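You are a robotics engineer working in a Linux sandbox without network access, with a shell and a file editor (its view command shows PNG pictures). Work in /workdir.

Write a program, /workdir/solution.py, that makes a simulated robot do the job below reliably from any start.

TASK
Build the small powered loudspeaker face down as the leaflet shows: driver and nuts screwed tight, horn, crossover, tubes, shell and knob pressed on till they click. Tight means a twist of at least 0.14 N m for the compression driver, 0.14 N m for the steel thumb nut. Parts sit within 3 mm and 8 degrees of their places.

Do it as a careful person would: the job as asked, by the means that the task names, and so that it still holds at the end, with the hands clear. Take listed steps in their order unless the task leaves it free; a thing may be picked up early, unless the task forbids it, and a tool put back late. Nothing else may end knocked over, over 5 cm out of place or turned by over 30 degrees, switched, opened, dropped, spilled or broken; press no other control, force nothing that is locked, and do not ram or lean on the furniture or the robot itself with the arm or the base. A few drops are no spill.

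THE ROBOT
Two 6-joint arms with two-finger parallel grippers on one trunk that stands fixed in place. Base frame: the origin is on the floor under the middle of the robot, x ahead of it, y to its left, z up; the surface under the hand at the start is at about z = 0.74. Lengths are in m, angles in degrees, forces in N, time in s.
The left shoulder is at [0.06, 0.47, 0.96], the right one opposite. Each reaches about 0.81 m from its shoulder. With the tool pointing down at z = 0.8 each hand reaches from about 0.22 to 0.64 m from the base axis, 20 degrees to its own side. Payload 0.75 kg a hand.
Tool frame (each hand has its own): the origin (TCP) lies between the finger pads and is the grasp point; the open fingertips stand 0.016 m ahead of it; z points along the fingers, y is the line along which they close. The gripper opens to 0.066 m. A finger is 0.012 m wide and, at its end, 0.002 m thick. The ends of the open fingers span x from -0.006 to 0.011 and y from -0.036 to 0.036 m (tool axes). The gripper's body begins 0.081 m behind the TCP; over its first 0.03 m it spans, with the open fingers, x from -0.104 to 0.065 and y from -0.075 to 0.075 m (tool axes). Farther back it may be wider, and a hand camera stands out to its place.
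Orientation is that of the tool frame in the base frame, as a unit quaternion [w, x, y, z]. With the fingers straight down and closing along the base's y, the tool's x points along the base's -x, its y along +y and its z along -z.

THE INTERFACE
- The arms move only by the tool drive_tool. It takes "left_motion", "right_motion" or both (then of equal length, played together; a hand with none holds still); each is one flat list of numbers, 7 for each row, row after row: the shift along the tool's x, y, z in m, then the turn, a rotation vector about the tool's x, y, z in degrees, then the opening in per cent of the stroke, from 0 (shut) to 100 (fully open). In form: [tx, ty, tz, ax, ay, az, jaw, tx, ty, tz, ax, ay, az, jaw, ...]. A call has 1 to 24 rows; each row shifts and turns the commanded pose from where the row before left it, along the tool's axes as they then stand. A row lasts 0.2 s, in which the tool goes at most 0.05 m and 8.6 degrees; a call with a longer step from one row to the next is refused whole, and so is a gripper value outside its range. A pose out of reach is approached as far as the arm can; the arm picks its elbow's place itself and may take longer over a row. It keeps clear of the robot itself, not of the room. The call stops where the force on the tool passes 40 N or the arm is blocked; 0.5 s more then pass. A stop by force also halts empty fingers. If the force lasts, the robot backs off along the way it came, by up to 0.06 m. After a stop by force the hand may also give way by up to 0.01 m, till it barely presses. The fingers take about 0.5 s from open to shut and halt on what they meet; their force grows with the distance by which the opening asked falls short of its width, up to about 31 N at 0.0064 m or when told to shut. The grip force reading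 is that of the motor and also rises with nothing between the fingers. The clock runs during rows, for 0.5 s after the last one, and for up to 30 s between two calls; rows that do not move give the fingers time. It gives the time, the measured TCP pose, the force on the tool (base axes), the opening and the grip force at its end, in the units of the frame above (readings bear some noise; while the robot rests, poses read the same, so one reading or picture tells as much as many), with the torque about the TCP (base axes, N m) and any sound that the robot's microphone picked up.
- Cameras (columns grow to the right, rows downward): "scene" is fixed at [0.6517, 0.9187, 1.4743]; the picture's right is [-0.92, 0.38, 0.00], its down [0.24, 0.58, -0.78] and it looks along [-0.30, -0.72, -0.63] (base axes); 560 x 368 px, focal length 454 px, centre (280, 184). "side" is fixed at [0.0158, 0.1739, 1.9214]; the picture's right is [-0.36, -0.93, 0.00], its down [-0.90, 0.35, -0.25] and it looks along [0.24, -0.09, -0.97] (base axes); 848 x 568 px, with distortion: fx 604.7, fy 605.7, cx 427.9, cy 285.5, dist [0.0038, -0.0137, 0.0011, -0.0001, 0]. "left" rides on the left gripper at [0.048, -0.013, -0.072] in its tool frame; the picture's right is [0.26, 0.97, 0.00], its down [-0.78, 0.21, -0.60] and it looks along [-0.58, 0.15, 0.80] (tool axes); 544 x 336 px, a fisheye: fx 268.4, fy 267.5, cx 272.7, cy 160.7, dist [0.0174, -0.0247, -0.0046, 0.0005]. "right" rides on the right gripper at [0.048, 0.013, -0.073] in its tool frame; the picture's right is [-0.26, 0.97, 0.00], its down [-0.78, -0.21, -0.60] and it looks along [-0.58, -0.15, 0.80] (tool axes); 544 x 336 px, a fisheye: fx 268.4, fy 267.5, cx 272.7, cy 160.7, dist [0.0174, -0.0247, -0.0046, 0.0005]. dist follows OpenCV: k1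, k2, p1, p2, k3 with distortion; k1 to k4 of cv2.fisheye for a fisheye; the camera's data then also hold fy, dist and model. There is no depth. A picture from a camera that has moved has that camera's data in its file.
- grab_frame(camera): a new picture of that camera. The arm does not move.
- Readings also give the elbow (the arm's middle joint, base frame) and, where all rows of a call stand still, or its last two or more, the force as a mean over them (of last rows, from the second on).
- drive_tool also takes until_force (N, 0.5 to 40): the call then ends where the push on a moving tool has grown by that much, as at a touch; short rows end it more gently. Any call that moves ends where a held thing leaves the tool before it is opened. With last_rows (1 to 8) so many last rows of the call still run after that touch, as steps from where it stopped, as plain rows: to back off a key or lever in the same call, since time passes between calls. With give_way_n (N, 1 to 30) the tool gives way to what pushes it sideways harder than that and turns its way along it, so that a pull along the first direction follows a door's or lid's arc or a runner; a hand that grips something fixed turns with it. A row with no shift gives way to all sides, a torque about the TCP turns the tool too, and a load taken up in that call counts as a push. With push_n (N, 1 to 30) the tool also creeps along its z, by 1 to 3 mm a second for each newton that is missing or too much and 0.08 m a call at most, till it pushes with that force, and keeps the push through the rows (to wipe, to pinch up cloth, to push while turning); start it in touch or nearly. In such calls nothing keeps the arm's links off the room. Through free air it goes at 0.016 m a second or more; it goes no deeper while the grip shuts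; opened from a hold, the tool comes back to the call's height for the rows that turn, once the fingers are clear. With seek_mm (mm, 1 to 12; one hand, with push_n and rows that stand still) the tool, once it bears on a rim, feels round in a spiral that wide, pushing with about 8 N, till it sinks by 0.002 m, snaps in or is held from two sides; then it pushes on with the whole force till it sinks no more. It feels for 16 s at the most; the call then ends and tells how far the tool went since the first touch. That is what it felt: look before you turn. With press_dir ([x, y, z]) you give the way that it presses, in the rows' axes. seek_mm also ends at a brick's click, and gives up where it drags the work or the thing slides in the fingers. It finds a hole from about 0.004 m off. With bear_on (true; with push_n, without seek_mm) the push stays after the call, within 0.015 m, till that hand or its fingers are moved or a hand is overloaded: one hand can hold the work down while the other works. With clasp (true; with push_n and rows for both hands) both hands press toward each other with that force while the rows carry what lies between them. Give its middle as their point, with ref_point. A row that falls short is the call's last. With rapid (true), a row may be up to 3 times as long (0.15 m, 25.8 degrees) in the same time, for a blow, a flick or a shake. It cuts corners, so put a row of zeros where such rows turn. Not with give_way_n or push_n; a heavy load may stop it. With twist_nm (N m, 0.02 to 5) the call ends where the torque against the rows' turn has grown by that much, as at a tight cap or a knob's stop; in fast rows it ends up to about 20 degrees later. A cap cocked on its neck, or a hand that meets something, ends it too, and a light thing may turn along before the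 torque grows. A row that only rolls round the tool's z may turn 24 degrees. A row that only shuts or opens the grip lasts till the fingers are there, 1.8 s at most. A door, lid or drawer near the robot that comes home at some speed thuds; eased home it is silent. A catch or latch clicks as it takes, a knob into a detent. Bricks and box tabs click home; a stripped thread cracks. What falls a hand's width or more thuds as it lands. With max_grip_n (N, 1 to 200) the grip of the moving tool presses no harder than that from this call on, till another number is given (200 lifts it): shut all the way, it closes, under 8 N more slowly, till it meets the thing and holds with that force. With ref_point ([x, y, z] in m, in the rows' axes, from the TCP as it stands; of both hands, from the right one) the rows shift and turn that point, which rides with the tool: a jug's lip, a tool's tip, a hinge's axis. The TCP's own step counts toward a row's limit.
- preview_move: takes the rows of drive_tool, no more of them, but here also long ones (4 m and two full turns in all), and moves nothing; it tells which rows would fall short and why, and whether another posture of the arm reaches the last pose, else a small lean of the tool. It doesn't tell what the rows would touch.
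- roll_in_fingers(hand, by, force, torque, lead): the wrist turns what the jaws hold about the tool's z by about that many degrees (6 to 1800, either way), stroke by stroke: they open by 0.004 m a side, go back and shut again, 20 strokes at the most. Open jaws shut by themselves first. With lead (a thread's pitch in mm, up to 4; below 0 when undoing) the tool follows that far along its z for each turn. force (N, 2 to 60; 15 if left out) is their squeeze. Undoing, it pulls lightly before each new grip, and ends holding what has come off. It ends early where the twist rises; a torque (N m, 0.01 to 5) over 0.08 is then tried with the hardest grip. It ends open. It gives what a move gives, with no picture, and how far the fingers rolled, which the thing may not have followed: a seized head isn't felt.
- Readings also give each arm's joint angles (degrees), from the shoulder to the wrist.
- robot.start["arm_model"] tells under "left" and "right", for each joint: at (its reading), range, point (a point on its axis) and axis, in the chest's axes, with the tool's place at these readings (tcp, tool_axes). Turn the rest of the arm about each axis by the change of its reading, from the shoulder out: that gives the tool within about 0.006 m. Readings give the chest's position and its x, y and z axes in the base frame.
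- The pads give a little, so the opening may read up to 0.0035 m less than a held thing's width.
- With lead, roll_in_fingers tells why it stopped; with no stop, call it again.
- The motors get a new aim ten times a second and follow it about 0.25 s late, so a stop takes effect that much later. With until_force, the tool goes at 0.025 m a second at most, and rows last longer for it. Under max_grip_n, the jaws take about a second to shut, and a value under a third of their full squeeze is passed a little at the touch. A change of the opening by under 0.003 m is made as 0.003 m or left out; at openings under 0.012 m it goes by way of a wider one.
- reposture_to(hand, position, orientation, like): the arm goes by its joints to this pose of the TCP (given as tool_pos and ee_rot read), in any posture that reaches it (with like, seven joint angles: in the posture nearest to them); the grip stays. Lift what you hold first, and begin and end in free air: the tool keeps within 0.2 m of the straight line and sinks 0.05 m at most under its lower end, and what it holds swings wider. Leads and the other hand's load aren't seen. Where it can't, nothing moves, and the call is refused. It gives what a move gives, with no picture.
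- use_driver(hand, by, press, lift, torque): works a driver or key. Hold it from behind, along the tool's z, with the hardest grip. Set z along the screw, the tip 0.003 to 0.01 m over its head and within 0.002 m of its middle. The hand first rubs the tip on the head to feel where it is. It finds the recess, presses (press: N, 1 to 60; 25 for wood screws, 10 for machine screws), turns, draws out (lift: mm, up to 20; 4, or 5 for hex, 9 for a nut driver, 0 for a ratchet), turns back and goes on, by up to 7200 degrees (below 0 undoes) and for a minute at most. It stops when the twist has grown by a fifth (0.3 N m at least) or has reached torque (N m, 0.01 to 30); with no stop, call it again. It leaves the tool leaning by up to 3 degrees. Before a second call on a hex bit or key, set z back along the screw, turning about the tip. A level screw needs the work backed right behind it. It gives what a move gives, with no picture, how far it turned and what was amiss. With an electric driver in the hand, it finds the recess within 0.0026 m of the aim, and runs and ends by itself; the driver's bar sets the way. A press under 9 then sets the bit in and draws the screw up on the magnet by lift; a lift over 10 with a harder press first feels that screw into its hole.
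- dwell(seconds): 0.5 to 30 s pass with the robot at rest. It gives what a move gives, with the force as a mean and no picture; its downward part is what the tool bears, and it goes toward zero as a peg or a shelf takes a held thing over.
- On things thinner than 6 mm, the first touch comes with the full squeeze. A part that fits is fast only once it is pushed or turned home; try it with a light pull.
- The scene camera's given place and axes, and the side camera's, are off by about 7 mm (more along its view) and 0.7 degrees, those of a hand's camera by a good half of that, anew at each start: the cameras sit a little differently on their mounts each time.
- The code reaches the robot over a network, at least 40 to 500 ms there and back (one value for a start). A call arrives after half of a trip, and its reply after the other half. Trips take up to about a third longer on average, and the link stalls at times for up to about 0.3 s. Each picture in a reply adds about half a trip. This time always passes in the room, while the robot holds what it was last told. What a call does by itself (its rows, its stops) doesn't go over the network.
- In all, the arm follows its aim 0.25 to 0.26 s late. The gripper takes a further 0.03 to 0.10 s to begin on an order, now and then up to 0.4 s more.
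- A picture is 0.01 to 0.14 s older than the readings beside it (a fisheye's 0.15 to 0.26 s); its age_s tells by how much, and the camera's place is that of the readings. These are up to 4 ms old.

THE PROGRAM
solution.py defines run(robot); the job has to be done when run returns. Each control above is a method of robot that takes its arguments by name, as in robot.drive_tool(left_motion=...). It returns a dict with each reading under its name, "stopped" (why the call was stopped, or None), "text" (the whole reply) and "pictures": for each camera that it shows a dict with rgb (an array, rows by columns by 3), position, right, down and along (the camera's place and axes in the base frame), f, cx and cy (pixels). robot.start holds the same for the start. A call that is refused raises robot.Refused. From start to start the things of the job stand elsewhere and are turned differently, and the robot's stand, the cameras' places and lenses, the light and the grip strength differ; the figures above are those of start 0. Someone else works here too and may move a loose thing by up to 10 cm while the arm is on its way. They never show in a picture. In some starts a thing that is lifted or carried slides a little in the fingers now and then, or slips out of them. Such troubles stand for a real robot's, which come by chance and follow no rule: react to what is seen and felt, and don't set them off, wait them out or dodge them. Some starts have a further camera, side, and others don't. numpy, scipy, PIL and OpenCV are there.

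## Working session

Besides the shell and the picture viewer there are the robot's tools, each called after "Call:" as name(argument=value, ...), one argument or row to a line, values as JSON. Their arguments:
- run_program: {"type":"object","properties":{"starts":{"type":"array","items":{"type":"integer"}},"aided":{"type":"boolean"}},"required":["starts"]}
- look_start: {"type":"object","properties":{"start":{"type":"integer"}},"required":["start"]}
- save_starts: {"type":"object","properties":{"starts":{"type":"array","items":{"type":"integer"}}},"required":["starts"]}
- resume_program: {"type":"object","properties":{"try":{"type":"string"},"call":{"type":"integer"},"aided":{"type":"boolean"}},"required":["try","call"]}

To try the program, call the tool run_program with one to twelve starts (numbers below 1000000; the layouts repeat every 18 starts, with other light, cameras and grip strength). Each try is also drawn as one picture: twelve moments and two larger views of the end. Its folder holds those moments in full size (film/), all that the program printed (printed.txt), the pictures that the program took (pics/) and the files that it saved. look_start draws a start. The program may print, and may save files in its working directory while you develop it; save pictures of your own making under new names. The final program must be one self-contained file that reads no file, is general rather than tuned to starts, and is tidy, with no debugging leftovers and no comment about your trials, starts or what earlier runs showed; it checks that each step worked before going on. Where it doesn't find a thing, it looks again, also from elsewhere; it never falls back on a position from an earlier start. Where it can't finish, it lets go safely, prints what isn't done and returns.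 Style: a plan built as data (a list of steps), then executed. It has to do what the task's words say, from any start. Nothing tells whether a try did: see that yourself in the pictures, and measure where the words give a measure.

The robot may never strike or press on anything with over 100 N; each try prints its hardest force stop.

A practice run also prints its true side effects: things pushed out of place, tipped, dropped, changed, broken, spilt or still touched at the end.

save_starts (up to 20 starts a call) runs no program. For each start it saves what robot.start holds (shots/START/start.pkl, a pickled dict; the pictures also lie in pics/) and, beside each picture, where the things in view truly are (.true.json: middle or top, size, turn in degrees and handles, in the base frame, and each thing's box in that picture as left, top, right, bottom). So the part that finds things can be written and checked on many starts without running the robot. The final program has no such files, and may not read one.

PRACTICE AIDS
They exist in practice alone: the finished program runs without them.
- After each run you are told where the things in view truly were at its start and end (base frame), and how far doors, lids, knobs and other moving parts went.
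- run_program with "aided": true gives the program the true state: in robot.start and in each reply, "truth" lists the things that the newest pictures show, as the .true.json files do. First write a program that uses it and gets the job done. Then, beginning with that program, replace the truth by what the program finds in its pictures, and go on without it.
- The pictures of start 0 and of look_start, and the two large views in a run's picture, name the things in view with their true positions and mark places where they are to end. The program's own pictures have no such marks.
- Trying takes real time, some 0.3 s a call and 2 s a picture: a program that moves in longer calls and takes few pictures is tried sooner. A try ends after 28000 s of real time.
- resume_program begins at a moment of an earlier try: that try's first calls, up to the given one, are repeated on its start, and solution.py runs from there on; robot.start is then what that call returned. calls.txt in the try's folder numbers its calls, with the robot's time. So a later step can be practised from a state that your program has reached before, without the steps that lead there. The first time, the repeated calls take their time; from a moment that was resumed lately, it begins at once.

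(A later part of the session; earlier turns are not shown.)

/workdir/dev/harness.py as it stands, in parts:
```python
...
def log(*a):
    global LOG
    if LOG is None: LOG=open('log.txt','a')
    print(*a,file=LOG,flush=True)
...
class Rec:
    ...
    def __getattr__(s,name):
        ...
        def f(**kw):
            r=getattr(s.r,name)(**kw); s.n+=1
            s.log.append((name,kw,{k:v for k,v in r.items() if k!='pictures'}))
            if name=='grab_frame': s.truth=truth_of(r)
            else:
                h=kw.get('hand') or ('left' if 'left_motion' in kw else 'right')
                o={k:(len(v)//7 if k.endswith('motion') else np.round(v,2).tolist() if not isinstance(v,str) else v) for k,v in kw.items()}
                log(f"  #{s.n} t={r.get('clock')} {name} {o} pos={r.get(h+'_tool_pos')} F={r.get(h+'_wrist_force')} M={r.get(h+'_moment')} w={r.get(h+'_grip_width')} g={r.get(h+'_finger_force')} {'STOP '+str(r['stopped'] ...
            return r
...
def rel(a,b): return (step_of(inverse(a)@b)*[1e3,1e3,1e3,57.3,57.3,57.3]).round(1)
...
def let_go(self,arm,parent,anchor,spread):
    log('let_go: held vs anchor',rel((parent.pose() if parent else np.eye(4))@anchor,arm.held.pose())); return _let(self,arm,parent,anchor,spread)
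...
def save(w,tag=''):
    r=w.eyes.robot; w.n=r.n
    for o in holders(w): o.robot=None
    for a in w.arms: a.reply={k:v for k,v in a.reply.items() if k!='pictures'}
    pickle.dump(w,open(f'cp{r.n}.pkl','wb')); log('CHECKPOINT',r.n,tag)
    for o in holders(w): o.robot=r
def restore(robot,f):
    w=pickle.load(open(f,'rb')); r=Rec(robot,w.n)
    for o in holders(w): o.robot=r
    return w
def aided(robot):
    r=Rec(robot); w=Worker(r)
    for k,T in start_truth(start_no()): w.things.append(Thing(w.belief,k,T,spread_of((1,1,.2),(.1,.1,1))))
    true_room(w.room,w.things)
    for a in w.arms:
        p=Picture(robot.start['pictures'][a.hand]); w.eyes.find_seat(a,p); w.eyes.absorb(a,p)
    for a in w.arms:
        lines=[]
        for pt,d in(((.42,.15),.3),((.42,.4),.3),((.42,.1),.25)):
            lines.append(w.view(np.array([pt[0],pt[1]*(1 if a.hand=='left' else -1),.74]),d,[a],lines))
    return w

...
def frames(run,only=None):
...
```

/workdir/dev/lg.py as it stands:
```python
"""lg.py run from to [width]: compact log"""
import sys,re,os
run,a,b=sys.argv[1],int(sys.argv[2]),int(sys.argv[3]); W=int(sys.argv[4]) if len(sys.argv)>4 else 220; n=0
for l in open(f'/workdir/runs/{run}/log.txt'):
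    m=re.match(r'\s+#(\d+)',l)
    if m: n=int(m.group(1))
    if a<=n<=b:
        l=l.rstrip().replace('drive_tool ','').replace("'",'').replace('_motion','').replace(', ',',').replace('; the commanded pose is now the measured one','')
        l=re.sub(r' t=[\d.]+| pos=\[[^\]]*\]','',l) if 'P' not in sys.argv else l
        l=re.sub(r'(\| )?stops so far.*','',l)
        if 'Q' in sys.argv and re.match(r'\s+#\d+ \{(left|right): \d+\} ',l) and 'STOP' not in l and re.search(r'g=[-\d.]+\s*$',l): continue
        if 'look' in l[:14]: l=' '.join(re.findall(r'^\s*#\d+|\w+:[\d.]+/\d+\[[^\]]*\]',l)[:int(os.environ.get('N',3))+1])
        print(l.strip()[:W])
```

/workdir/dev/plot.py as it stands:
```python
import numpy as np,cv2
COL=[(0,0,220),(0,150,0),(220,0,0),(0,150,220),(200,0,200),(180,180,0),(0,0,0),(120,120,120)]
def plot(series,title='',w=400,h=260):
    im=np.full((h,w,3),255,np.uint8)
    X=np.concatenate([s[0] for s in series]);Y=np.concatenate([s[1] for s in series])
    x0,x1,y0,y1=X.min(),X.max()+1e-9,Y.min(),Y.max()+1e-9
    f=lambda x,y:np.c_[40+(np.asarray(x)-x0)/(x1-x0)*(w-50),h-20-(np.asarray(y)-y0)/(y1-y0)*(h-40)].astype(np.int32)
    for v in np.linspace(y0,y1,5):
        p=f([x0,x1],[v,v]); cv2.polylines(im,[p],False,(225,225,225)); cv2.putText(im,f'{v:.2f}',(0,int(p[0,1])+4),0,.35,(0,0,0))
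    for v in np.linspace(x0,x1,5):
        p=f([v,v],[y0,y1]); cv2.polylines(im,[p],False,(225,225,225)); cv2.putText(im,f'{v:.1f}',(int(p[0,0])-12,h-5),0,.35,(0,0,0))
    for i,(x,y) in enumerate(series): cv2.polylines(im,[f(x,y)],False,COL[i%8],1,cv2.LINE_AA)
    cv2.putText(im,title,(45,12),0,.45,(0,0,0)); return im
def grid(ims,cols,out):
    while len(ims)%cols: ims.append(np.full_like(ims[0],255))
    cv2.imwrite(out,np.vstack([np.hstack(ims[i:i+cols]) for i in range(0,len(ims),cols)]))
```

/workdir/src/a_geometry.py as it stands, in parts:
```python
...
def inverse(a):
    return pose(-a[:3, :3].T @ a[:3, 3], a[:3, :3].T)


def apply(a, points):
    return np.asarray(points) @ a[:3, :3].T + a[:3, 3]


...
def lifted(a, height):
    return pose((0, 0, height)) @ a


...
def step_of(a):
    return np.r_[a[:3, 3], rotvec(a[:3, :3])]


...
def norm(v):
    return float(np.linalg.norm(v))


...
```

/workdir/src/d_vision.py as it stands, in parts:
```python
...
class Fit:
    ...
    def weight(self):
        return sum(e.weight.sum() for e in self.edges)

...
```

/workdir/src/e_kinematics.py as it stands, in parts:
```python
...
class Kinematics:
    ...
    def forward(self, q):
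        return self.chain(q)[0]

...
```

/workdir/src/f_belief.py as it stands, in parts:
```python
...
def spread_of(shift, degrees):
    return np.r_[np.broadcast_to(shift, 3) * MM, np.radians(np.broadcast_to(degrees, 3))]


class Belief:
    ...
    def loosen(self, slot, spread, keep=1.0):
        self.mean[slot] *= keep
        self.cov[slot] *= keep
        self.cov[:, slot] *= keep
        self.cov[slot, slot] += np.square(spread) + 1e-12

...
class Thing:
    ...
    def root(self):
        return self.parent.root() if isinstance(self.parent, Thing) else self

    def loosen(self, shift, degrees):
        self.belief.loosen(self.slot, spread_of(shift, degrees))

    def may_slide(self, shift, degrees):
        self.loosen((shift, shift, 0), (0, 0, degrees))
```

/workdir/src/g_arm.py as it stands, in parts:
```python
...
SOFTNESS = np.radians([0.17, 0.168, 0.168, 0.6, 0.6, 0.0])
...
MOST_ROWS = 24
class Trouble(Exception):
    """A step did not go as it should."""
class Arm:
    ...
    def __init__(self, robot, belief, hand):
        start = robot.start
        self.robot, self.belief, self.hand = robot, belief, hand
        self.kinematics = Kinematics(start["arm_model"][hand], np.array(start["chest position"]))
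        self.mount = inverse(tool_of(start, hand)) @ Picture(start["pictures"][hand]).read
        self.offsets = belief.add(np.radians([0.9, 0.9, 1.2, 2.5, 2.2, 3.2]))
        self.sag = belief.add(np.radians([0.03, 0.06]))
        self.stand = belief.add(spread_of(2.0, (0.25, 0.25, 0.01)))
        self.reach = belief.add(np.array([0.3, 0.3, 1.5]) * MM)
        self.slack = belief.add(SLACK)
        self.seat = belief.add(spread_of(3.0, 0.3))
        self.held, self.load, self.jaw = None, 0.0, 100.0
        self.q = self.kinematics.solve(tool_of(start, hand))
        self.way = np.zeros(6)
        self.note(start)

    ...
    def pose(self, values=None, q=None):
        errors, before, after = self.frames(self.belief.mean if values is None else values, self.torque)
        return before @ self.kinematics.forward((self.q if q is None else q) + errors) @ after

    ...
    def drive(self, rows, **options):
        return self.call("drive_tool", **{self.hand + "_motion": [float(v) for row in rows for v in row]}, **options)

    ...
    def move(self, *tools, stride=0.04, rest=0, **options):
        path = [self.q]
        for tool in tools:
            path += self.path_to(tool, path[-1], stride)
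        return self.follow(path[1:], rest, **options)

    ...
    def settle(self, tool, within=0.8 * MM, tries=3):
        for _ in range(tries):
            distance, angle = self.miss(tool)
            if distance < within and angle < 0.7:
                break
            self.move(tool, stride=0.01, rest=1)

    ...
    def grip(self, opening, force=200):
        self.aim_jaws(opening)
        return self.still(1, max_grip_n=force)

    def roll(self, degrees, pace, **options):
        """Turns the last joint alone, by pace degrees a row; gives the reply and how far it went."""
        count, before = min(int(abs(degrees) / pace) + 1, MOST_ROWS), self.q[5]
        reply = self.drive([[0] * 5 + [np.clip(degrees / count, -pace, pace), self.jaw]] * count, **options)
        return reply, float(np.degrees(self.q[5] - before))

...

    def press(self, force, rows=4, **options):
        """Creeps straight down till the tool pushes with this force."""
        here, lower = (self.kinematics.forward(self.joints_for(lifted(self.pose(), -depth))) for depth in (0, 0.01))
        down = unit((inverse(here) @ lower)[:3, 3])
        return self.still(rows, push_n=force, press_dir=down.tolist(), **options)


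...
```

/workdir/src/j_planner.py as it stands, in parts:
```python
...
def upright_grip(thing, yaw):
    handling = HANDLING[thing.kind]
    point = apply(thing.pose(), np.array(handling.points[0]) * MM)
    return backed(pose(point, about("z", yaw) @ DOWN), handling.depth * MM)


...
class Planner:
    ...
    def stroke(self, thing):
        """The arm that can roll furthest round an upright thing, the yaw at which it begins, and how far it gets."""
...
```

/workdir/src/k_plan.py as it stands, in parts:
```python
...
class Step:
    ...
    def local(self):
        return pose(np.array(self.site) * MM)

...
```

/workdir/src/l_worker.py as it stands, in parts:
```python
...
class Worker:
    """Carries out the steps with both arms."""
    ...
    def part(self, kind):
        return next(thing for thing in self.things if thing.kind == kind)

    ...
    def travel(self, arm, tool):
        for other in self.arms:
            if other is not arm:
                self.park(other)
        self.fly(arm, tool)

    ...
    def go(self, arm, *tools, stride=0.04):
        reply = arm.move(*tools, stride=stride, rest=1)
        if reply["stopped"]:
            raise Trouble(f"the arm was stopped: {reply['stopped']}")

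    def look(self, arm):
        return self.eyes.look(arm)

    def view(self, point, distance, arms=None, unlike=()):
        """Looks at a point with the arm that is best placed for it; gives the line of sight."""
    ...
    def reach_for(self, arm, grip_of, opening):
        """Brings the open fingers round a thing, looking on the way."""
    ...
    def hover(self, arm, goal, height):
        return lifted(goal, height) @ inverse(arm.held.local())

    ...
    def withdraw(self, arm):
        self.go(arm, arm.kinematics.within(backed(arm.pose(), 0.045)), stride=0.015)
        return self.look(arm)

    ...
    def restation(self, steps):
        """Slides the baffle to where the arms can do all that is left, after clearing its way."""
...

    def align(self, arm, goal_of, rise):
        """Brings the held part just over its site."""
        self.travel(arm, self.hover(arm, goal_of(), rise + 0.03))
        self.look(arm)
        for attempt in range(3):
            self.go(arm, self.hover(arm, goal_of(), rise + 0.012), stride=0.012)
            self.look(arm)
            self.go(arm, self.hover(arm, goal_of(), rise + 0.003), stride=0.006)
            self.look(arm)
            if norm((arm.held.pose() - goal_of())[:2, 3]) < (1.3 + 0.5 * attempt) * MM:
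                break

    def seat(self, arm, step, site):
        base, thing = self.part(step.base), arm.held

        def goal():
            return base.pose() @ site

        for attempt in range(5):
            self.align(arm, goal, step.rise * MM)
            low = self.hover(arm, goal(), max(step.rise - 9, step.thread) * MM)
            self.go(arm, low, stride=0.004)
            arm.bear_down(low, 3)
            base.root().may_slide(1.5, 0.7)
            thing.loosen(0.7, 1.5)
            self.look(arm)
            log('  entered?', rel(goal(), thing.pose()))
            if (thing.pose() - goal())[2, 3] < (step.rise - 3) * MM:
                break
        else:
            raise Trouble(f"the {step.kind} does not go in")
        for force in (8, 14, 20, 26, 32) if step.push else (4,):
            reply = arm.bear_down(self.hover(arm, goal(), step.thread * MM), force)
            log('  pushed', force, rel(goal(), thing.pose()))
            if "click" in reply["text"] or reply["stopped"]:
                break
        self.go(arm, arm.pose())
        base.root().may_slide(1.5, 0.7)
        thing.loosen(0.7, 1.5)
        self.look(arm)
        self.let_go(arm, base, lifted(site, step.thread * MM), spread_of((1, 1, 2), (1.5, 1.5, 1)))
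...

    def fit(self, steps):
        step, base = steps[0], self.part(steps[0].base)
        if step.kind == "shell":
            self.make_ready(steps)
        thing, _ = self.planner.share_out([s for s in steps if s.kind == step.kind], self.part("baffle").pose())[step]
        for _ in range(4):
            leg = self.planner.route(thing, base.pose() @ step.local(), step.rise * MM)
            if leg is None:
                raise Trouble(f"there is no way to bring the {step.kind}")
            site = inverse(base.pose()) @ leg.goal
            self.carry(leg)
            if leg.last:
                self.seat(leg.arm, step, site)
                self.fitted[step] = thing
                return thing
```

View /workdir/runs/014_start3/film.png

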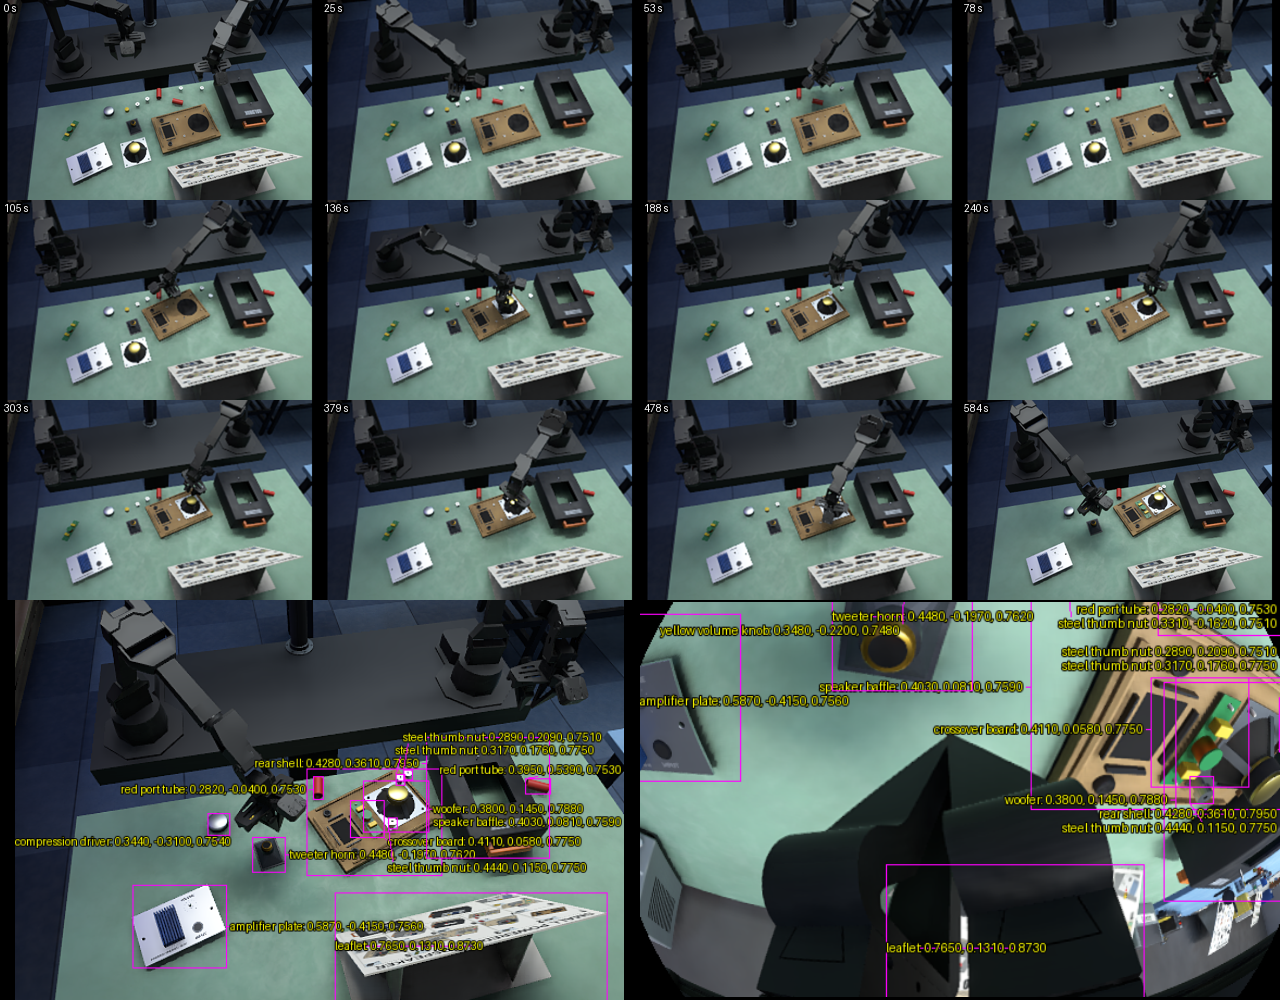

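```bash
cd /workdir; N=3 python3 dev/lg.py 014_start3 143 176 200 P | cut -c1-190; cd dev; python3 - <<'E'
from harness import *
for F in frames('014_start4',range(88,107)):
    d={k:T for k,T,*_ in F.things}; print(F.n,rel(d['baffle']@PLAN[0].local(),d['woofer']), rel(d['woofer'],F.tool)[:3])
print()
for run,rng in(('014_start3',range(140,200)),('014_start3',range(235,290)),('014_start0',range(155,200))):
  for F in frames(run,rng):
    T=min([T for k,T,*_ in F.things if k=='nut'],key=lambda T:norm(T[:3,3]-F.tool[:3,3])); print(F.n,(apply(inverse(F.tool)@T,[0,0,.017])*1e3).round(1),end='; ')
  print()
E
```

```text
#143 t=234.8 {left: 2} pos=[0.3332,0.1088,0.7908] F=[-1.0,1.9,1.2] M=[0.02,0.04,0.02] w=0.0289 g=0.1
#144 t=236.2 {left: 1,max_grip_n: 12} pos=[0.3341,0.1085,0.7908] F=[0.1,2.1,1.3] M=[0.04,0.05,0.04] w=0.0203 g=9.8
#145 t=240.2 {left: 17,twist_nm: 0.1} pos=[0.3332,0.1095,0.7902] F=[-0.8,3.1,0.2] M=[0.06,-0.06,0.04] w=0.0187 g=9.6
rolled 329.12886906604245 1315.6949981641296 0.025201898628747738
#146 t=241.0 {left: 1,max_grip_n: 200} pos=[0.3335,0.1086,0.7904] F=[-0.8,2.0,1.3] M=[-0.02,0.0,0.0] w=0.0289 g=0.0
#147 t=244.5 {left: 15} pos=[0.3333,0.1066,0.7903] F=[-1.1,1.1,0.2] M=[0.02,0.03,0.0] w=0.0289 g=0.1
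#148 baff:0.66/187[4,3,-0,3d] woof:0.83/188[1,2,-1,3d] nut:0.80/71[-1,-1,-0]
#149 t=246.1 {left: 2} pos=[0.3343,0.1091,0.7909] F=[2.2,-3.1,-1.6] M=[-0.03,0.02,-0.04] w=0.0289 g=0.0
#150 t=247.0 {left: 2} pos=[0.3338,0.1101,0.7905] F=[-0.9,1.3,0.9] M=[-0.04,-0.03,0.04] w=0.0289 g=0.0
#151 t=248.4 {left: 1,max_grip_n: 12} pos=[0.3342,0.109,0.7898] F=[-0.2,0.0,-0.4] M=[-0.06,-0.08,-0.04] w=0.0203 g=10.0
#152 t=254.4 {left: 17,twist_nm: 0.1} pos=[0.3326,0.1105,0.7891] F=[-3.5,2.3,1.5] M=[0.01,0.11,0.06] w=0.0191 g=9.7
rolled 328.8615053956699 1644.5565035597995 0.024590094757861523
#153 t=255.3 {left: 1,max_grip_n: 200} pos=[0.334,0.109,0.7893] F=[-0.1,0.7,0.5] M=[0.01,-0.05,0.05] w=0.0289 g=0.1
#154 t=258.9 {left: 15} pos=[0.3341,0.1089,0.7891] F=[0.9,-0.4,0.6] M=[0.0,-0.02,0.02] w=0.0289 g=0.0
#155 baff:0.61/189[4,3,-0,3d] woof:0.84/187[1,3,-1,3d] nut:0.79/71[-1,-0,0]
#156 t=260.4 {left: 2} pos=[0.3331,0.1108,0.7918] F=[1.5,-1.7,-2.0] M=[-0.03,-0.03,-0.06] w=0.0289 g=0.1
#157 t=261.4 {left: 2} pos=[0.3325,0.1097,0.7898] F=[-1.9,0.9,0.5] M=[0.02,0.02,0.02] w=0.0289 g=0.0
#158 t=262.7 {left: 1,max_grip_n: 12} pos=[0.3335,0.1103,0.7899] F=[-1.1,1.4,2.7] M=[0.03,0.04,0.0] w=0.0203 g=9.7
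#159 t=266.7 {left: 17,twist_nm: 0.1} pos=[0.3341,0.1092,0.789] F=[-1.1,0.5,0.0] M=[-0.02,-0.04,0.06] w=0.0187 g=9.8
rolled 328.95586878978594 1973.5123723495853 0.023960335313089026
#160 t=267.7 {left: 1,max_grip_n: 200} pos=[0.3347,0.1088,0.7891] F=[-0.5,-0.7,-0.1] M=[0.01,0.04,0.05] w=0.0289 g=0.0
#161 t=271.2 {left: 15} pos=[0.3348,0.1087,0.7889] F=[0.4,-0.4,0.9] M=[0.02,0.04,-0.02] w=0.0289 g=0.0
#162 baff:0.57/187[5,4,-0,3d] woof:0.83/185[2,4,-1,3d] nut:0.78/71[0,0,-0]
#163 t=272.7 {left: 2} pos=[0.3325,0.1116,0.7902] F=[1.5,-1.2,-1.2] M=[-0.01,-0.03,0.0] w=0.0289 g=0.1
#164 t=273.7 {left: 2} pos=[0.3337,0.1105,0.7892] F=[-2.8,2.1,0.2] M=[0.02,0.02,0.02] w=0.0289 g=0.0
#165 t=275.2 {left: 1,max_grip_n: 12} pos=[0.3337,0.1096,0.7894] F=[-1.4,0.8,1.6] M=[0.06,0.05,0.01] w=0.0203 g=9.8
#166 t=280.3 {left: 17,twist_nm: 0.1} pos=[0.3353,0.1097,0.7888] F=[0.3,-0.2,-0.1] M=[0.0,0.0,-0.11] w=0.0191 g=9.8 STOP stopped in row 16 (left hand): the torque grew by the amount asked
rolled 282.90029188861246 2256.412664238198 0.023383902959623774
#167 t=281.2 {left: 1,max_grip_n: 200} pos=[0.3339,0.11,0.7888] F=[0.2,1.4,-0.1] M=[-0.02,-0.07,0.0] w=0.0289 g=0.1
#168 t=284.4 {left: 13} pos=[0.3342,0.1097,0.7888] F=[1.9,-0.7,-0.8] M=[0.01,0.03,-0.01] w=0.0289 g=0.0
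#169 baff:0.66/192[6,5,-0,4d] woof:0.83/188[2,5,-1,4d] nut:0.74/70[-0,1,-0]
#170 t=286.3 {left: 1,max_grip_n: 12} pos=[0.334,0.1086,0.7887] F=[2.2,0.3,-1.3] M=[0.01,-0.07,-0.06] w=0.0199 g=9.3
#171 t=287.5 {left: 17,twist_nm: 0.1} pos=[0.3331,0.1055,0.789] F=[1.4,-3.0,0.4] M=[0.0,0.01,-0.06] w=0.0179 g=6.8 STOP stopped in row 4 (left hand): the torque grew by the amount asked
rolled 28.89322271527278 2285.3058869534707 0.02342438051959276
#172 t=288.2 {left: 1,max_grip_n: 200} pos=[0.3326,0.1059,0.7894] F=[-0.7,-1.5,-1.1] M=[-0.04,-0.01,-0.04] w=0.0 g=26.2 STOP stopped in row 1 (left hand): the held thing left the tool
#173 t=291.4 {left: 13,twist_nm: 0.22} pos=[0.3317,0.1048,0.7893] F=[0.3,-0.8,0.5] M=[0.04,0.02,0.01] w=0.0 g=25.4
tightened 23.91714007066951
#174 t=292.3 {left: 1,max_grip_n: 200} pos=[0.3324,0.1051,0.7894] F=[0.9,-0.2,0.1] M=[0.03,-0.02,0.01] w=0.0289 g=0.1
#175 t=293.3 {left: 1,max_grip_n: 200} pos=[0.3315,0.1044,0.7892] F=[0.0,0.2,-1.1] M=[0.08,0.03,-0.01] w=0.0 g=26.2
#176 t=296.4 {left: 13,twist_nm: 0.22} pos=[0.3316,0.1048,0.7893] F=[0.2,-0.5,-0.6] M=[-0.02,0.04,0.03] w=0.0 g=26.0
tightened 23.329953836865222
89 [-4.8 -1.4 50.3 -0.3  0.1 -0. ] [ 1.7 -1.5 51.7]
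91 [ 4.1  2.2 28.   0.1 -0.  -0.1] [ 1.7 -1.5 51.7]
93 [-1.2  1.1 23.4  0.4  0.4  0. ] [ 1.6 -1.5 51.7]
95 [ 2.5 -1.2 24.  -0.6 -0.6 -0.3] [ 1.6 -1.5 51.7]
97 [ 1.  -0.1 21.4  0.2 -0.2 -0.2] [ 1.6 -1.5 51.7]
100 [-4.2  0.8 18.4  0.1  0.1  0.4] [ 1.8 -1.6 51.6]
102 [ 6.5 -5.3 15.2 -1.9 -2.3 -0.4] [ 1.8 -1.5 51.6]
104 [ 4.5 -3.  13.6 -1.2 -0.8 -0.2] [ 1.7 -1.5 51.6]
106 [ 1.9 -0.2 16.4 -0.4  0.  -0.2] [ 1.7 -1.5 51.7]

141 [0.5 0.8 8. ]; 148 [-2.3 -1.7  8.8]; 155 [-0.7  0.2  8.1]; 162 [-1.5  0.5  8.6]; 169 [-0.4 -0.1  9.1]; 181 [-4.8 -4.9 10.4]; 188 [-6.7 -6.8 11.5]; 195 [-1.8 -0.2  9.3]; 
241 [-1.2  0.8  6.6]; 248 [ 0.4 -0.7  9.4]; 255 [-0.2  1.   8. ]; 262 [-0.2  0.   7.9]; 269 [-1.1 -0.8 11.1]; 276 [-0.4  0.   8.7]; 281 [-0.7  4.6  8.1]; 
155 [ 2.3 -0.3 77.3]; 157 [-2.   0.9 40.7]; 163 [ 1.1 -0.9  7.1]; 170 [-2.2  0.5  9.1]; 177 [ 0.6 -0.7  8.5]; 184 [0.8 0.2 9.1]; 191 [-1.3 -1.3  8.4]; 198 [ 1.9 -2.1  8.3]; 
```

```bash
cd /workdir; ls runs/014_start4 | head -30; sed -n 88,93p runs/014_start4/calls.txt | cut -c1-400; cat dev/e5.py dev/e6.py dev/e7.py | head -70
```

```text
calls.txt
cp15.pkl
cp76.pkl
film
film.png
fit
log.txt
pics
printed.txt
solution.py
88 171.9 s drive_tool
89 172.1 s grab_frame
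90 174.0 s drive_tool
91 174.2 s grab_frame
92 175.8 s drive_tool
93 176.0 s grab_frame
from lib import *
from plot import *
st=pickle.load(open(f'/workdir/shots/0/start.pkl','rb'))
def torque(K,q):
    T,pts,ax=K.chain(q)
    ms=[((pts[1]+pts[2])/2,0.8,1),((pts[2]+pts[4])/2,0.75,2),(pts[4]+(T[:3,3]-pts[4])*0.45,0.8,4)]
    return np.array([sum(m*9.81*np.cross(c-pts[j],[0,0,-1])@ax[j] for c,m,k in ms if j<=k or (j==3 and k==4)) for j in range(6)])
ser=[[] for j in range(6)]
for s in (0,1):
  o=pickle.load(open(f'/workdir/runs/008_start{s}/out.pkl','rb'))
  for h in('left','right'):
    K=Kinematics(st['arm_model'][h],np.array(st['chest position']))
    for part in (o[:54],o[54:]):
        c=np.array([a[1][h][0] for a in part]); q=np.array([a[1][h][1] for a in part]); L=np.degrees(c-q)
        up=L[[11,12,13,51,52,53]].mean(0); dn=L[31:38].mean(0)
        tau=np.array([K.jacobian(a[1][h][1]).T@np.r_[a[1][h][2],a[1][h][3]] for a in part])
        kp=[np.polyfit(np.radians(L[:,j]),tau[:,j],1) for j in range(6)]
        print(s,h,'g',torque(K,q[0]).round(2),'centre',((up+dn)/2).round(2),'half',np.abs((up-dn)/2).round(2),'kp',np.round([k[0] for k in kp]),'zero',np.round([np.degrees(-k[1]/k[0]) for k in kp],2))
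        for j in range(6): ser[j].append((L[:,j],tau[:,j]))
grid([plot(s,f'{j}: torque vs lead',500,350) for j,s in enumerate(ser)],3,'/workdir/view/a.png')
from lib import *
from plot import *
for s in (2,3):
  o=pickle.load(open(f'/workdir/runs/010_start{s}/out.pkl','rb'))
  for b in range(8):
    p=o[24*b+1:24*b+24]
    e=np.array([np.degrees(x[7]-x[4])*x[5] for x in p]); rev=np.array([x[3]!=x[5] for x in p])
    m=lambda k:np.array([e[k[:,j],j].mean() for j in range(6)]).round(2)
    sd=lambda k:np.array([e[k[:,j],j].std() for j in range(3)]).round(2)
    print(s,p[0][:2],'xyz rms',np.sqrt((np.array([x[8] for x in p])**2).mean(0)).round(4)*1e3,'over rev',m(rev),sd(rev),'same',m(~rev)[:3],sd(~rev))
from lib import *
for s in (0,1):
  lg=pickle.load(open(f'/workdir/runs/008_start{s}/log.pkl','rb')); st=lg[0][2]
  o=pickle.load(open(f'/workdir/runs/008_start{s}/out.pkl','rb'))
  R=[r for n,kw,r in lg if n=='drive_tool']
  for h in('left','right'):
    K=Kinematics(st['arm_model'][h],np.array(st['chest position']))
    J=np.array([np.radians(r[h+'_joint angles'])[list(TURNING)]*K.signs for r in R]); I=np.array([K.solve(tool_of(r,h)) for r in R]); C=np.array([a[1][h][0] for a in o])
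    D=np.array([step_of(inverse(K.forward(j))@tool_of(r,h)) for j,r in zip(J,R)])
    seg=[slice(30,38),slice(84,92)]
    print(s,h,'FK(j)-pose mean',(D.mean(0)*[1e3,1e3,1e3,57,57,57]).round(2),'sd',(D.std(0)*[1e3,1e3,1e3,57,57,57]).round(2))
    print('   j-cmd sd',np.degrees(np.mean([(J-C)[k].std(0) for k in seg],0)).round(3),' ik-cmd sd',np.degrees(np.mean([(I-C)[k].std(0) for k in seg],0)).round(3))
    E=np.array([step_of(inverse(K.forward(c))@tool_of(r,h)) for c,r in zip(C,R)])
    print('   pose-cmd sd',(np.mean([E[k].std(0) for k in seg],0)*[1e3,1e3,1e3,57,57,57]).round(2))
print(np.degrees(J[26:40]).round(2))
print(np.degrees(I[26:40]).round(2))
print(json.load(open('/workdir/runs/009_start1/pics/'+sorted(os.listdir('/workdir/runs/009_start1/pics'))[-2])))
```

```bash
cd /workdir
python3 - <<'E'
p='src/l_worker.py'; s=open(p).read()
a=s.index('    def align(self, arm'); b=s.index('    def fit(self, steps):')
s=s[:a]+'''    def align(self, arm, goal_of, rise):
        """Brings the held part just over its site."""
        if norm((arm.held.pose() - goal_of())[:2, 3]) > 0.015:
            self.travel(arm, self.hover(arm, goal_of(), rise + 0.03))
            self.look(arm)
        for attempt in range(4):
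            self.go(arm, self.hover(arm, goal_of(), rise + 0.012), stride=0.012)
            self.look(arm)
            self.go(arm, self.hover(arm, goal_of(), rise + 0.002), stride=0.005)
            self.look(arm)
            log('  aligned?', rel(goal_of(), arm.held.pose()))
            if norm((arm.held.pose() - goal_of())[:2, 3]) < (1.1 + 0.3 * attempt) * MM:
                break

    def seat(self, arm, step, site):
        base, thing = self.part(step.base), arm.held

        def goal():
            return base.pose() @ site

        for attempt in range(8):
            self.align(arm, goal, step.rise * MM)
            self.go(arm, self.hover(arm, goal(), max(step.rise - 8, step.thread) * MM), stride=0.003)
            arm.bear_down(2)
            base.root().may_slide(1.5, 0.7)
            thing.loosen(0.7, 3)
            self.look(arm)
            log('  entered?', rel(goal(), thing.pose()))
            if (thing.pose() - goal())[2, 3] < (step.rise - 3) * MM:
                break
            arm.ease()
            self.go(arm, lifted(arm.pose(), 0.012), stride=0.004)
            base.root().may_slide(1.5, 0.7)
            self.look(arm)
        else:
            raise Trouble(f"the {step.kind} does not go in")
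        arm.ease()
        self.go(arm, self.hover(arm, goal(), step.thread * MM), stride=0.003)
        for force in (8, 5, 4, 4, 4, 4, 4) if step.push else (3,):
            reply = arm.bear_down(force)
            log('  pushed', arm.pushing, rel(goal(), thing.pose()))
            if "heard" in reply["text"] or reply["stopped"]:
                break
        arm.ease()
        base.root().may_slide(1.5, 0.7)
        thing.loosen(0.7, 1.5)
        self.look(arm)
        self.let_go(arm, base, lifted(site, step.thread * MM), spread_of((1, 1, 2), (1.5, 1.5, 1)))
        self.withdraw(arm)
        log('  seated', rel(goal(), thing.pose()))

    def screw(self, step, thing):
        arm, yaw, span = self.planner.stroke(thing)
        if span < 50:
            raise Trouble(f"the hand has no room to turn the {thing.kind}")
        opening = HANDLING[thing.kind].opening(TURNING_SPARE)
        self.reach_for(arm, lambda: upright_grip(thing, yaw), opening)
        total, stops = 0, 0
        for _ in range(int(10 * 360 / span) + 4):
            arm.grip(0, 200 if stops else 16)
            reply, rolled = arm.roll(48, 2, twist_nm=0.25) if stops else arm.roll(span, 16, twist_nm=0.1)
            total += rolled
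            thing.anchor = lifted(thing.anchor, -rolled / 360 * MM)
            log('  rolled', rolled, total, thing.local()[2, 3])
            stops = stops + 1 if reply["stopped"] else 0
            arm.grip(opening)
            if stops > 2:
                break
            arm.roll(-rolled, 23, rest=2)
            thing.root().may_slide(0.7, 0.3)
            thing.loosen((0, 0, 0.5), 0)
            self.look(arm)
            arm.settle(upright_grip(thing, yaw), MM, 3)
        thing.root().may_slide(1, 0.5)
        self.withdraw(arm)
        log('  screwed', rel(self.part(step.base).pose() @ step.local(), thing.pose()))

'''+s[b:]
s=s.replace("reply = arm.move(*tools, stride=stride, rest=1)","reply = arm.move(*tools, stride=stride, rest=2)")
open(p,'w').write(s)
p='src/g_arm.py'; s=open(p).read()
a=s.index('    def roll(self'); b=s.index('    def press(self, force')
s=s[:a]+'''    def roll(self, degrees, pace, rest=0, **options):
        """Turns the last joint alone, by pace degrees a row; gives the reply and how far it went."""
        count, before = min(int(abs(degrees) / pace) + 1, MOST_ROWS - rest), self.q[5]
        rows = [[0] * 5 + [np.clip(degrees / count, -pace, pace), self.jaw]] * count
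        reply = self.drive(rows + [[0] * 6 + [self.jaw]] * rest, **options)
        return reply, float(np.degrees(self.q[5] - before))

    def bear_down(self, force):
        """Adds to the downward push by leading the command as far as the soft joints give to that force."""
        kinematics = self.kinematics
        give = SOFTNESS * (kinematics.weight(self.q, force / 9.81) - kinematics.weight(self.q))
        step = step_of(inverse(kinematics.forward(self.q)) @ kinematics.forward(self.q + give))
        rows = [[*share * step[:3], *np.degrees(share * step[3:]), self.jaw] for share in (0.4, 0.35, 0.25, 0, 0)]
        reply = self.drive(rows)
        self.pushing = 0.0 if reply["stopped"] else self.pushing + force
        return reply

    def ease(self):
        if self.pushing:
            self.bear_down(-self.pushing)

'''+s[b:]
s=s.replace("self.held, self.load, self.jaw = None, 0.0, 100.0","self.held, self.load, self.jaw, self.pushing = None, 0.0, 100.0, 0.0")
open(p,'w').write(s)
p='dev/harness.py'; s=open(p).read()
s=s.replace("            s.log.append((name,kw,{k:v for k,v in r.items() if k!='pictures'}))\n","            if name!='grab_frame':\n                with open('calls.pkl','ab') as fh: pickle.dump((s.n,name,kw,{k:v for k,v in r.items() if k not in('pictures','text','truth')},[(a.load,a.pushing) for a in getattr(s,'arms',[])]),fh)\n")
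s=s.replace("r=Rec(robot); w=Worker(r)","r=Rec(robot); w=Worker(r); r.arms=w.arms").replace("r=Rec(robot,w.n)","r=Rec(robot,w.n); r.arms=w.arms")
open(p,'w').write(s)
E
cat > solution.py <<'E'
import os; os.environ["OMP_NUM_THREADS"]=os.environ["OPENBLAS_NUM_THREADS"]="1"
import sys; sys.path.insert(0,'/workdir/dev')
from harness import *
import traceback
def run(robot):
    try:
        w=aided(robot); save(w,'calibrated')
        w.restation(PLAN); save(w,'station')
        b=w.part('baffle'); w.view(b.pose()[:3,3],.22)
        P=[PLAN[i] for i in (6,7,8,9,10,12)]
        for i,step in enumerate(P):
            t=w.fit(P[i:]); save(w,step.name)
            if step.twist:
                arm=w.screw(step,t); save(w,step.name+' tight')
    except Exception:
        log(traceback.format_exc()[-400:]); print(traceback.format_exc()[-100:])
E
```

```text
(no output)
```

Call:
run_program(
  starts=[0,4,8,10],
  aided=true,
)

```text
start 0: the program ran to its end; ended at 707 s after 385 calls; force stops 0; side effects: none; picture: runs/015_start0/film.png
truly, at the start (base frame, m): speaker baffle middle [0.44, 0.08, 0.759], turned -90.0 degrees; woofer middle [0.499, -0.163, 0.768], turned -98.0 degrees; amplifier plate middle [0.428, -0.381, 0.756], turned 11.0 degrees; tweeter horn middle [0.287, 0.001, 0.762], turned 94.0 degrees; compression driver middle [0.276, -0.227, 0.754], turned -90.0 degrees; crossover board middle [0.23, -0.354, 0.75], turned 18.0 degrees; red port tube middle [0.364, -0.188, 0.753], turned 53.0 degrees; red port tube middle [0.238, -0.1, 0.753], turned 46.0 degrees; rear shell middle [0.428, 0.454, 0.795], turned 120.0 degrees; steel thumb nut middle [0.233, 0.337, 0.751], turned 60.0 degrees; steel thumb nut middle [0.225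, 0.105, 0.751], turned -33.0 degrees; steel thumb nut middle [0.323, -0.1, 0.751], turned -102.0 degrees; steel thumb nut middle [0.611, 0.05, 0.751], turned 173.0 degrees; yellow volume knob middle [0.288, 0.207, 0.748], turned -124.0 degrees
truly, at the end (base frame, m): speaker baffle middle [0.36, 0.053, 0.759], turned -80.0 degrees; woofer middle [0.499, -0.163, 0.768], turned -98.0 degrees; amplifier plate middle [0.361, 0.054, 0.86], turned -80.0 degrees; tweeter horn middle [0.593, -0.36, 0.762], turned 180.0 degrees; compression driver middle [0.276, -0.227, 0.754], turned -90.0 degrees; crossover board middle [0.23, -0.354, 0.75], turned 18.0 degrees; red port tube middle [0.315, -0.057, 0.787], turned 41.0 degrees; red port tube middle [0.441, -0.034, 0.788], turned -155.0 degrees; rear shell middle [0.363, 0.038, 0.816], turned -80.0 degrees; steel thumb nut middle [0.347, 0.129, 0.869], turned -58.0 degrees; steel thumb nut middle [0.225, 0.105, 0.751], turned -33.0 degrees; steel thumb nut middle [0.355, -0.268, 0.751], turned 180.0 degrees; steel thumb nut middle [0.611, 0.05, 0.751], turned 173.0 degrees; yellow volume knob middle [0.393, 0.023, 0.869], turned 40.0 degrees; leaflet middle [0.751, 0.073, 0.873], turned -94.0 degrees
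truly, parts that move: bench power supply volts knob turns from 0 (shut) to 270 (open) degrees: 0 at the start, 0 to 0 on the way, 0 at the end; bench power supply amps knob turns from 0 (shut) to 270 (open) degrees: 0 at the start, 0 to 0 on the way, 0 at the end; power button slides from 0 (shut) to 2 (open) mm: -0 at the start, -0 to -0 on the way, -0 at the end

start 4: the program ran to its end; ended at 672 s after 358 calls; force stops 0; side effects: none; picture: runs/015_start4/film.png
truly, at the start (base frame, m): speaker baffle middle [0.49, 0.13, 0.759], turned -90.0 degrees; woofer middle [0.545, -0.112, 0.768], turned -79.0 degrees; amplifier plate middle [0.536, -0.322, 0.756], turned 165.0 degrees; tweeter horn middle [0.412, -0.101, 0.762], turned 14.0 degrees; compression driver middle [0.289, -0.094, 0.754], turned -97.0 degrees; crossover board middle [0.379, -0.273, 0.75], turned 20.0 degrees; red port tube middle [0.298, -0.251, 0.753], turned 78.0 degrees; red port tube middle [0.333, -0.404, 0.753], turned 46.0 degrees; rear shell middle [0.474, 0.511, 0.795], turned 77.0 degrees; steel thumb nut middle [0.337, 0.279, 0.751], turned -114.0 degrees; steel thumb nut middle [0.304, 0.091, 0.751], turned 121.0 degrees; steel thumb nut middle [0.345, -0.066, 0.751], turned 89.0 degrees; steel thumb nut middle [0.285, -0.162, 0.751], turned -6.0 degrees; yellow volume knob middle [0.356, 0.15, 0.748], turned -1.0 degrees
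truly, at the end (base frame, m): speaker baffle middle [0.371, 0.106, 0.759], turned -69.0 degrees; woofer middle [0.545, -0.112, 0.768], turned -79.0 degrees; amplifier plate middle [0.371, 0.107, 0.86], turned -69.0 degrees; tweeter horn middle [0.412, -0.101, 0.762], turned 14.0 degrees; compression driver middle [0.289, -0.094, 0.754], turned -97.0 degrees; crossover board middle [0.379, -0.273, 0.75], turned 20.0 degrees; red port tube middle [0.346, -0.01, 0.788], turned -107.0 degrees; red port tube middle [0.466, 0.035, 0.788], turned 127.0 degrees; rear shell middle [0.376, 0.092, 0.816], turned -70.0 degrees; steel thumb nut middle [0.337, 0.279, 0.751], turned -114.0 degrees; steel thumb nut middle [0.344, 0.178, 0.869], turned 11.0 degrees; steel thumb nut middle [0.264, -0.028, 0.751], turned 44.0 degrees; steel thumb nut middle [0.285, -0.162, 0.751], turned -6.0 degrees; yellow volume knob middle [0.408, 0.082, 0.869], turned -84.0 degrees; leaflet middle [0.779, 0.117, 0.873], turned -96.0 degrees
truly, parts that move: bench power supply amps knob turns from 0 (shut) to 270 (open) degrees: 0 at the start, 0 to 0 on the way, 0 at the end; bench power supply volts knob turns from 0 (shut) to 270 (open) degrees: 0 at the start, 0 to 0 on the way, 0 at the end; power button slides from 0 (shut) to 2 (open) mm: -0 at the start, -0 to -0 on the way, -0 at the end

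start 8: the program ran to its end; ended at 121 s after 52 calls; force stops 0; side effects: none; picture: runs/015_start8/film.png
truly, at the start (base frame, m): speaker baffle middle [0.421, 0.038, 0.759], turned -85.0 degrees; woofer middle [0.523, -0.196, 0.768], turned -83.0 degrees; amplifier plate middle [0.579, -0.429, 0.756], turned -178.0 degrees; tweeter horn middle [0.371, -0.174, 0.762], turned 83.0 degrees; compression driver middle [0.278, -0.223, 0.754], turned -90.0 degrees; crossover board middle [0.337, -0.469, 0.75], turned -53.0 degrees; red port tube middle [0.376, -0.27, 0.753], turned -17.0 degrees; red port tube middle [0.253, -0.337, 0.753], turned -144.0 degrees; rear shell middle [0.472, 0.475, 0.795], turned 72.0 degrees; steel thumb nut middle [0.412, 0.246, 0.751], turned 126.0 degrees; steel thumb nut middle [0.275, 0.128, 0.751], turned -107.0 degrees; steel thumb nut middle [0.275, -0.117, 0.751], turned -29.0 degrees; steel thumb nut middle [0.258, -0.024, 0.751], turned 64.0 degrees; yellow volume knob middle [0.244, 0.076, 0.748], turned 172.0 degrees; leaflet middle [0.714, -0.047, 0.873], turned -91.0 degrees
truly, at the end (base frame, m): speaker baffle middle [0.394, 0.028, 0.759], turned -85.0 degrees; woofer middle [0.523, -0.196, 0.768], turned -83.0 degrees; amplifier plate middle [0.579, -0.429, 0.756], turned -178.0 degrees; tweeter horn middle [0.371, -0.174, 0.762], turned 83.0 degrees; compression driver middle [0.278, -0.223, 0.754], turned -90.0 degrees; crossover board middle [0.337, -0.469, 0.75], turned -53.0 degrees; red port tube middle [0.424, -0.257, 0.753], turned 19.0 degrees; red port tube middle [0.253, -0.337, 0.753], turned -144.0 degrees; rear shell middle [0.472, 0.475, 0.795], turned 72.0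 degrees; steel thumb nut middle [0.412, 0.246, 0.751], turned 126.0 degrees; steel thumb nut middle [0.265, 0.226, 0.751], turned -45.0 degrees; steel thumb nut middle [0.275, -0.117, 0.751], turned -29.0 degrees; steel thumb nut middle [0.258, -0.024, 0.751], turned 64.0 degrees; yellow volume knob middle [0.244, 0.076, 0.748], turned 172.0 degrees; leaflet middle [0.714, -0.047, 0.873], turned -91.0 degrees
truly, parts that move: bench power supply volts knob turns from 0 (shut) to 270 (open) degrees: 0 at the start, 0 to 0 on the way, 0 at the end
"the fingers did not close on the {thing.kind}")
lib.Trouble: the fingers did not close on the tube

start 10: the program ran to its end; ended at 149 s after 77 calls; force stops 0; side effects: none; picture: runs/015_start10/film.png
truly, at the start (base frame, m): speaker baffle middle [0.47, 0.097, 0.759], turned -87.0 degrees; woofer middle [0.489, -0.158, 0.768], turned -101.0 degrees; amplifier plate middle [0.497, -0.357, 0.756], turned 133.0 degrees; tweeter horn middle [0.298, -0.143, 0.762], turned -81.0 degrees; compression driver middle [0.323, 0.091, 0.754], turned 85.0 degrees; crossover board middle [0.283, -0.366, 0.75], turned -151.0 degrees; red port tube middle [0.295, -0.058, 0.753], turned -134.0 degrees; red port tube middle [0.267, -0.235, 0.753], turned -76.0 degrees; rear shell middle [0.471, 0.463, 0.795], turned -89.0 degrees; steel thumb nut middle [0.331, 0.164, 0.751], turned 27.0 degrees; steel thumb nut middle [0.275, 0.026, 0.751], turned -6.0 degrees; steel thumb nut middle [0.237, 0.03, 0.751], turned -93.0 degrees; steel thumb nut middle [0.319, 0.229, 0.751], turned 135.0 degrees; yellow volume knob middle [0.263, 0.136, 0.748], turned 157.0 degrees
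truly, at the end (base frame, m): speaker baffle middle [0.47, 0.097, 0.759], turned -87.0 degrees; woofer middle [0.488, -0.161, 0.768], turned -100.0 degrees; amplifier plate middle [0.497, -0.357, 0.756], turned 133.0 degrees; tweeter horn middle [0.298, -0.143, 0.762], turned -81.0 degrees; compression driver middle [0.341, -0.3, 0.754], turned -151.0 degrees; crossover board middle [0.283, -0.366, 0.75], turned -151.0 degrees; red port tube middle [0.295, -0.058, 0.753], turned -134.0 degrees; red port tube middle [0.267, -0.235, 0.753], turned -76.0 degrees; rear shell middle [0.471, 0.463, 0.795], turned -89.0 degrees; steel thumb nut middle [0.264, 0.27, 0.751], turned 45.0 degrees; steel thumb nut middle [0.355, -0.224, 0.751], turned 155.0 degrees; steel thumb nut middle [0.237, 0.03, 0.751], turned -93.0 degrees; steel thumb nut middle [0.319, 0.229, 0.751], turned 135.0 degrees; yellow volume knob middle [0.263, 0.136, 0.748], turned 157.0 degrees; leaflet middle [0.745, 0.026, 0.873], turned -106.0 degrees; bench power supply volts knob middle [0.78, -0.456, 0.814], turned to 0.0 degrees (shut 0.0, open 270.0)
truly, parts that move: bench power supply volts knob turns from 0 (shut) to 270 (open) degrees: 0 at the start, 0 to 0 on the way, 0 at the end; bench power supply amps knob turns from 0 (shut) to 270 (open) degrees: 0 at the start, 0 to 0 on the way, 0 at the end
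ped in row 5 (right hand): the held thing left the tool; the commanded pose is now the measured one
```

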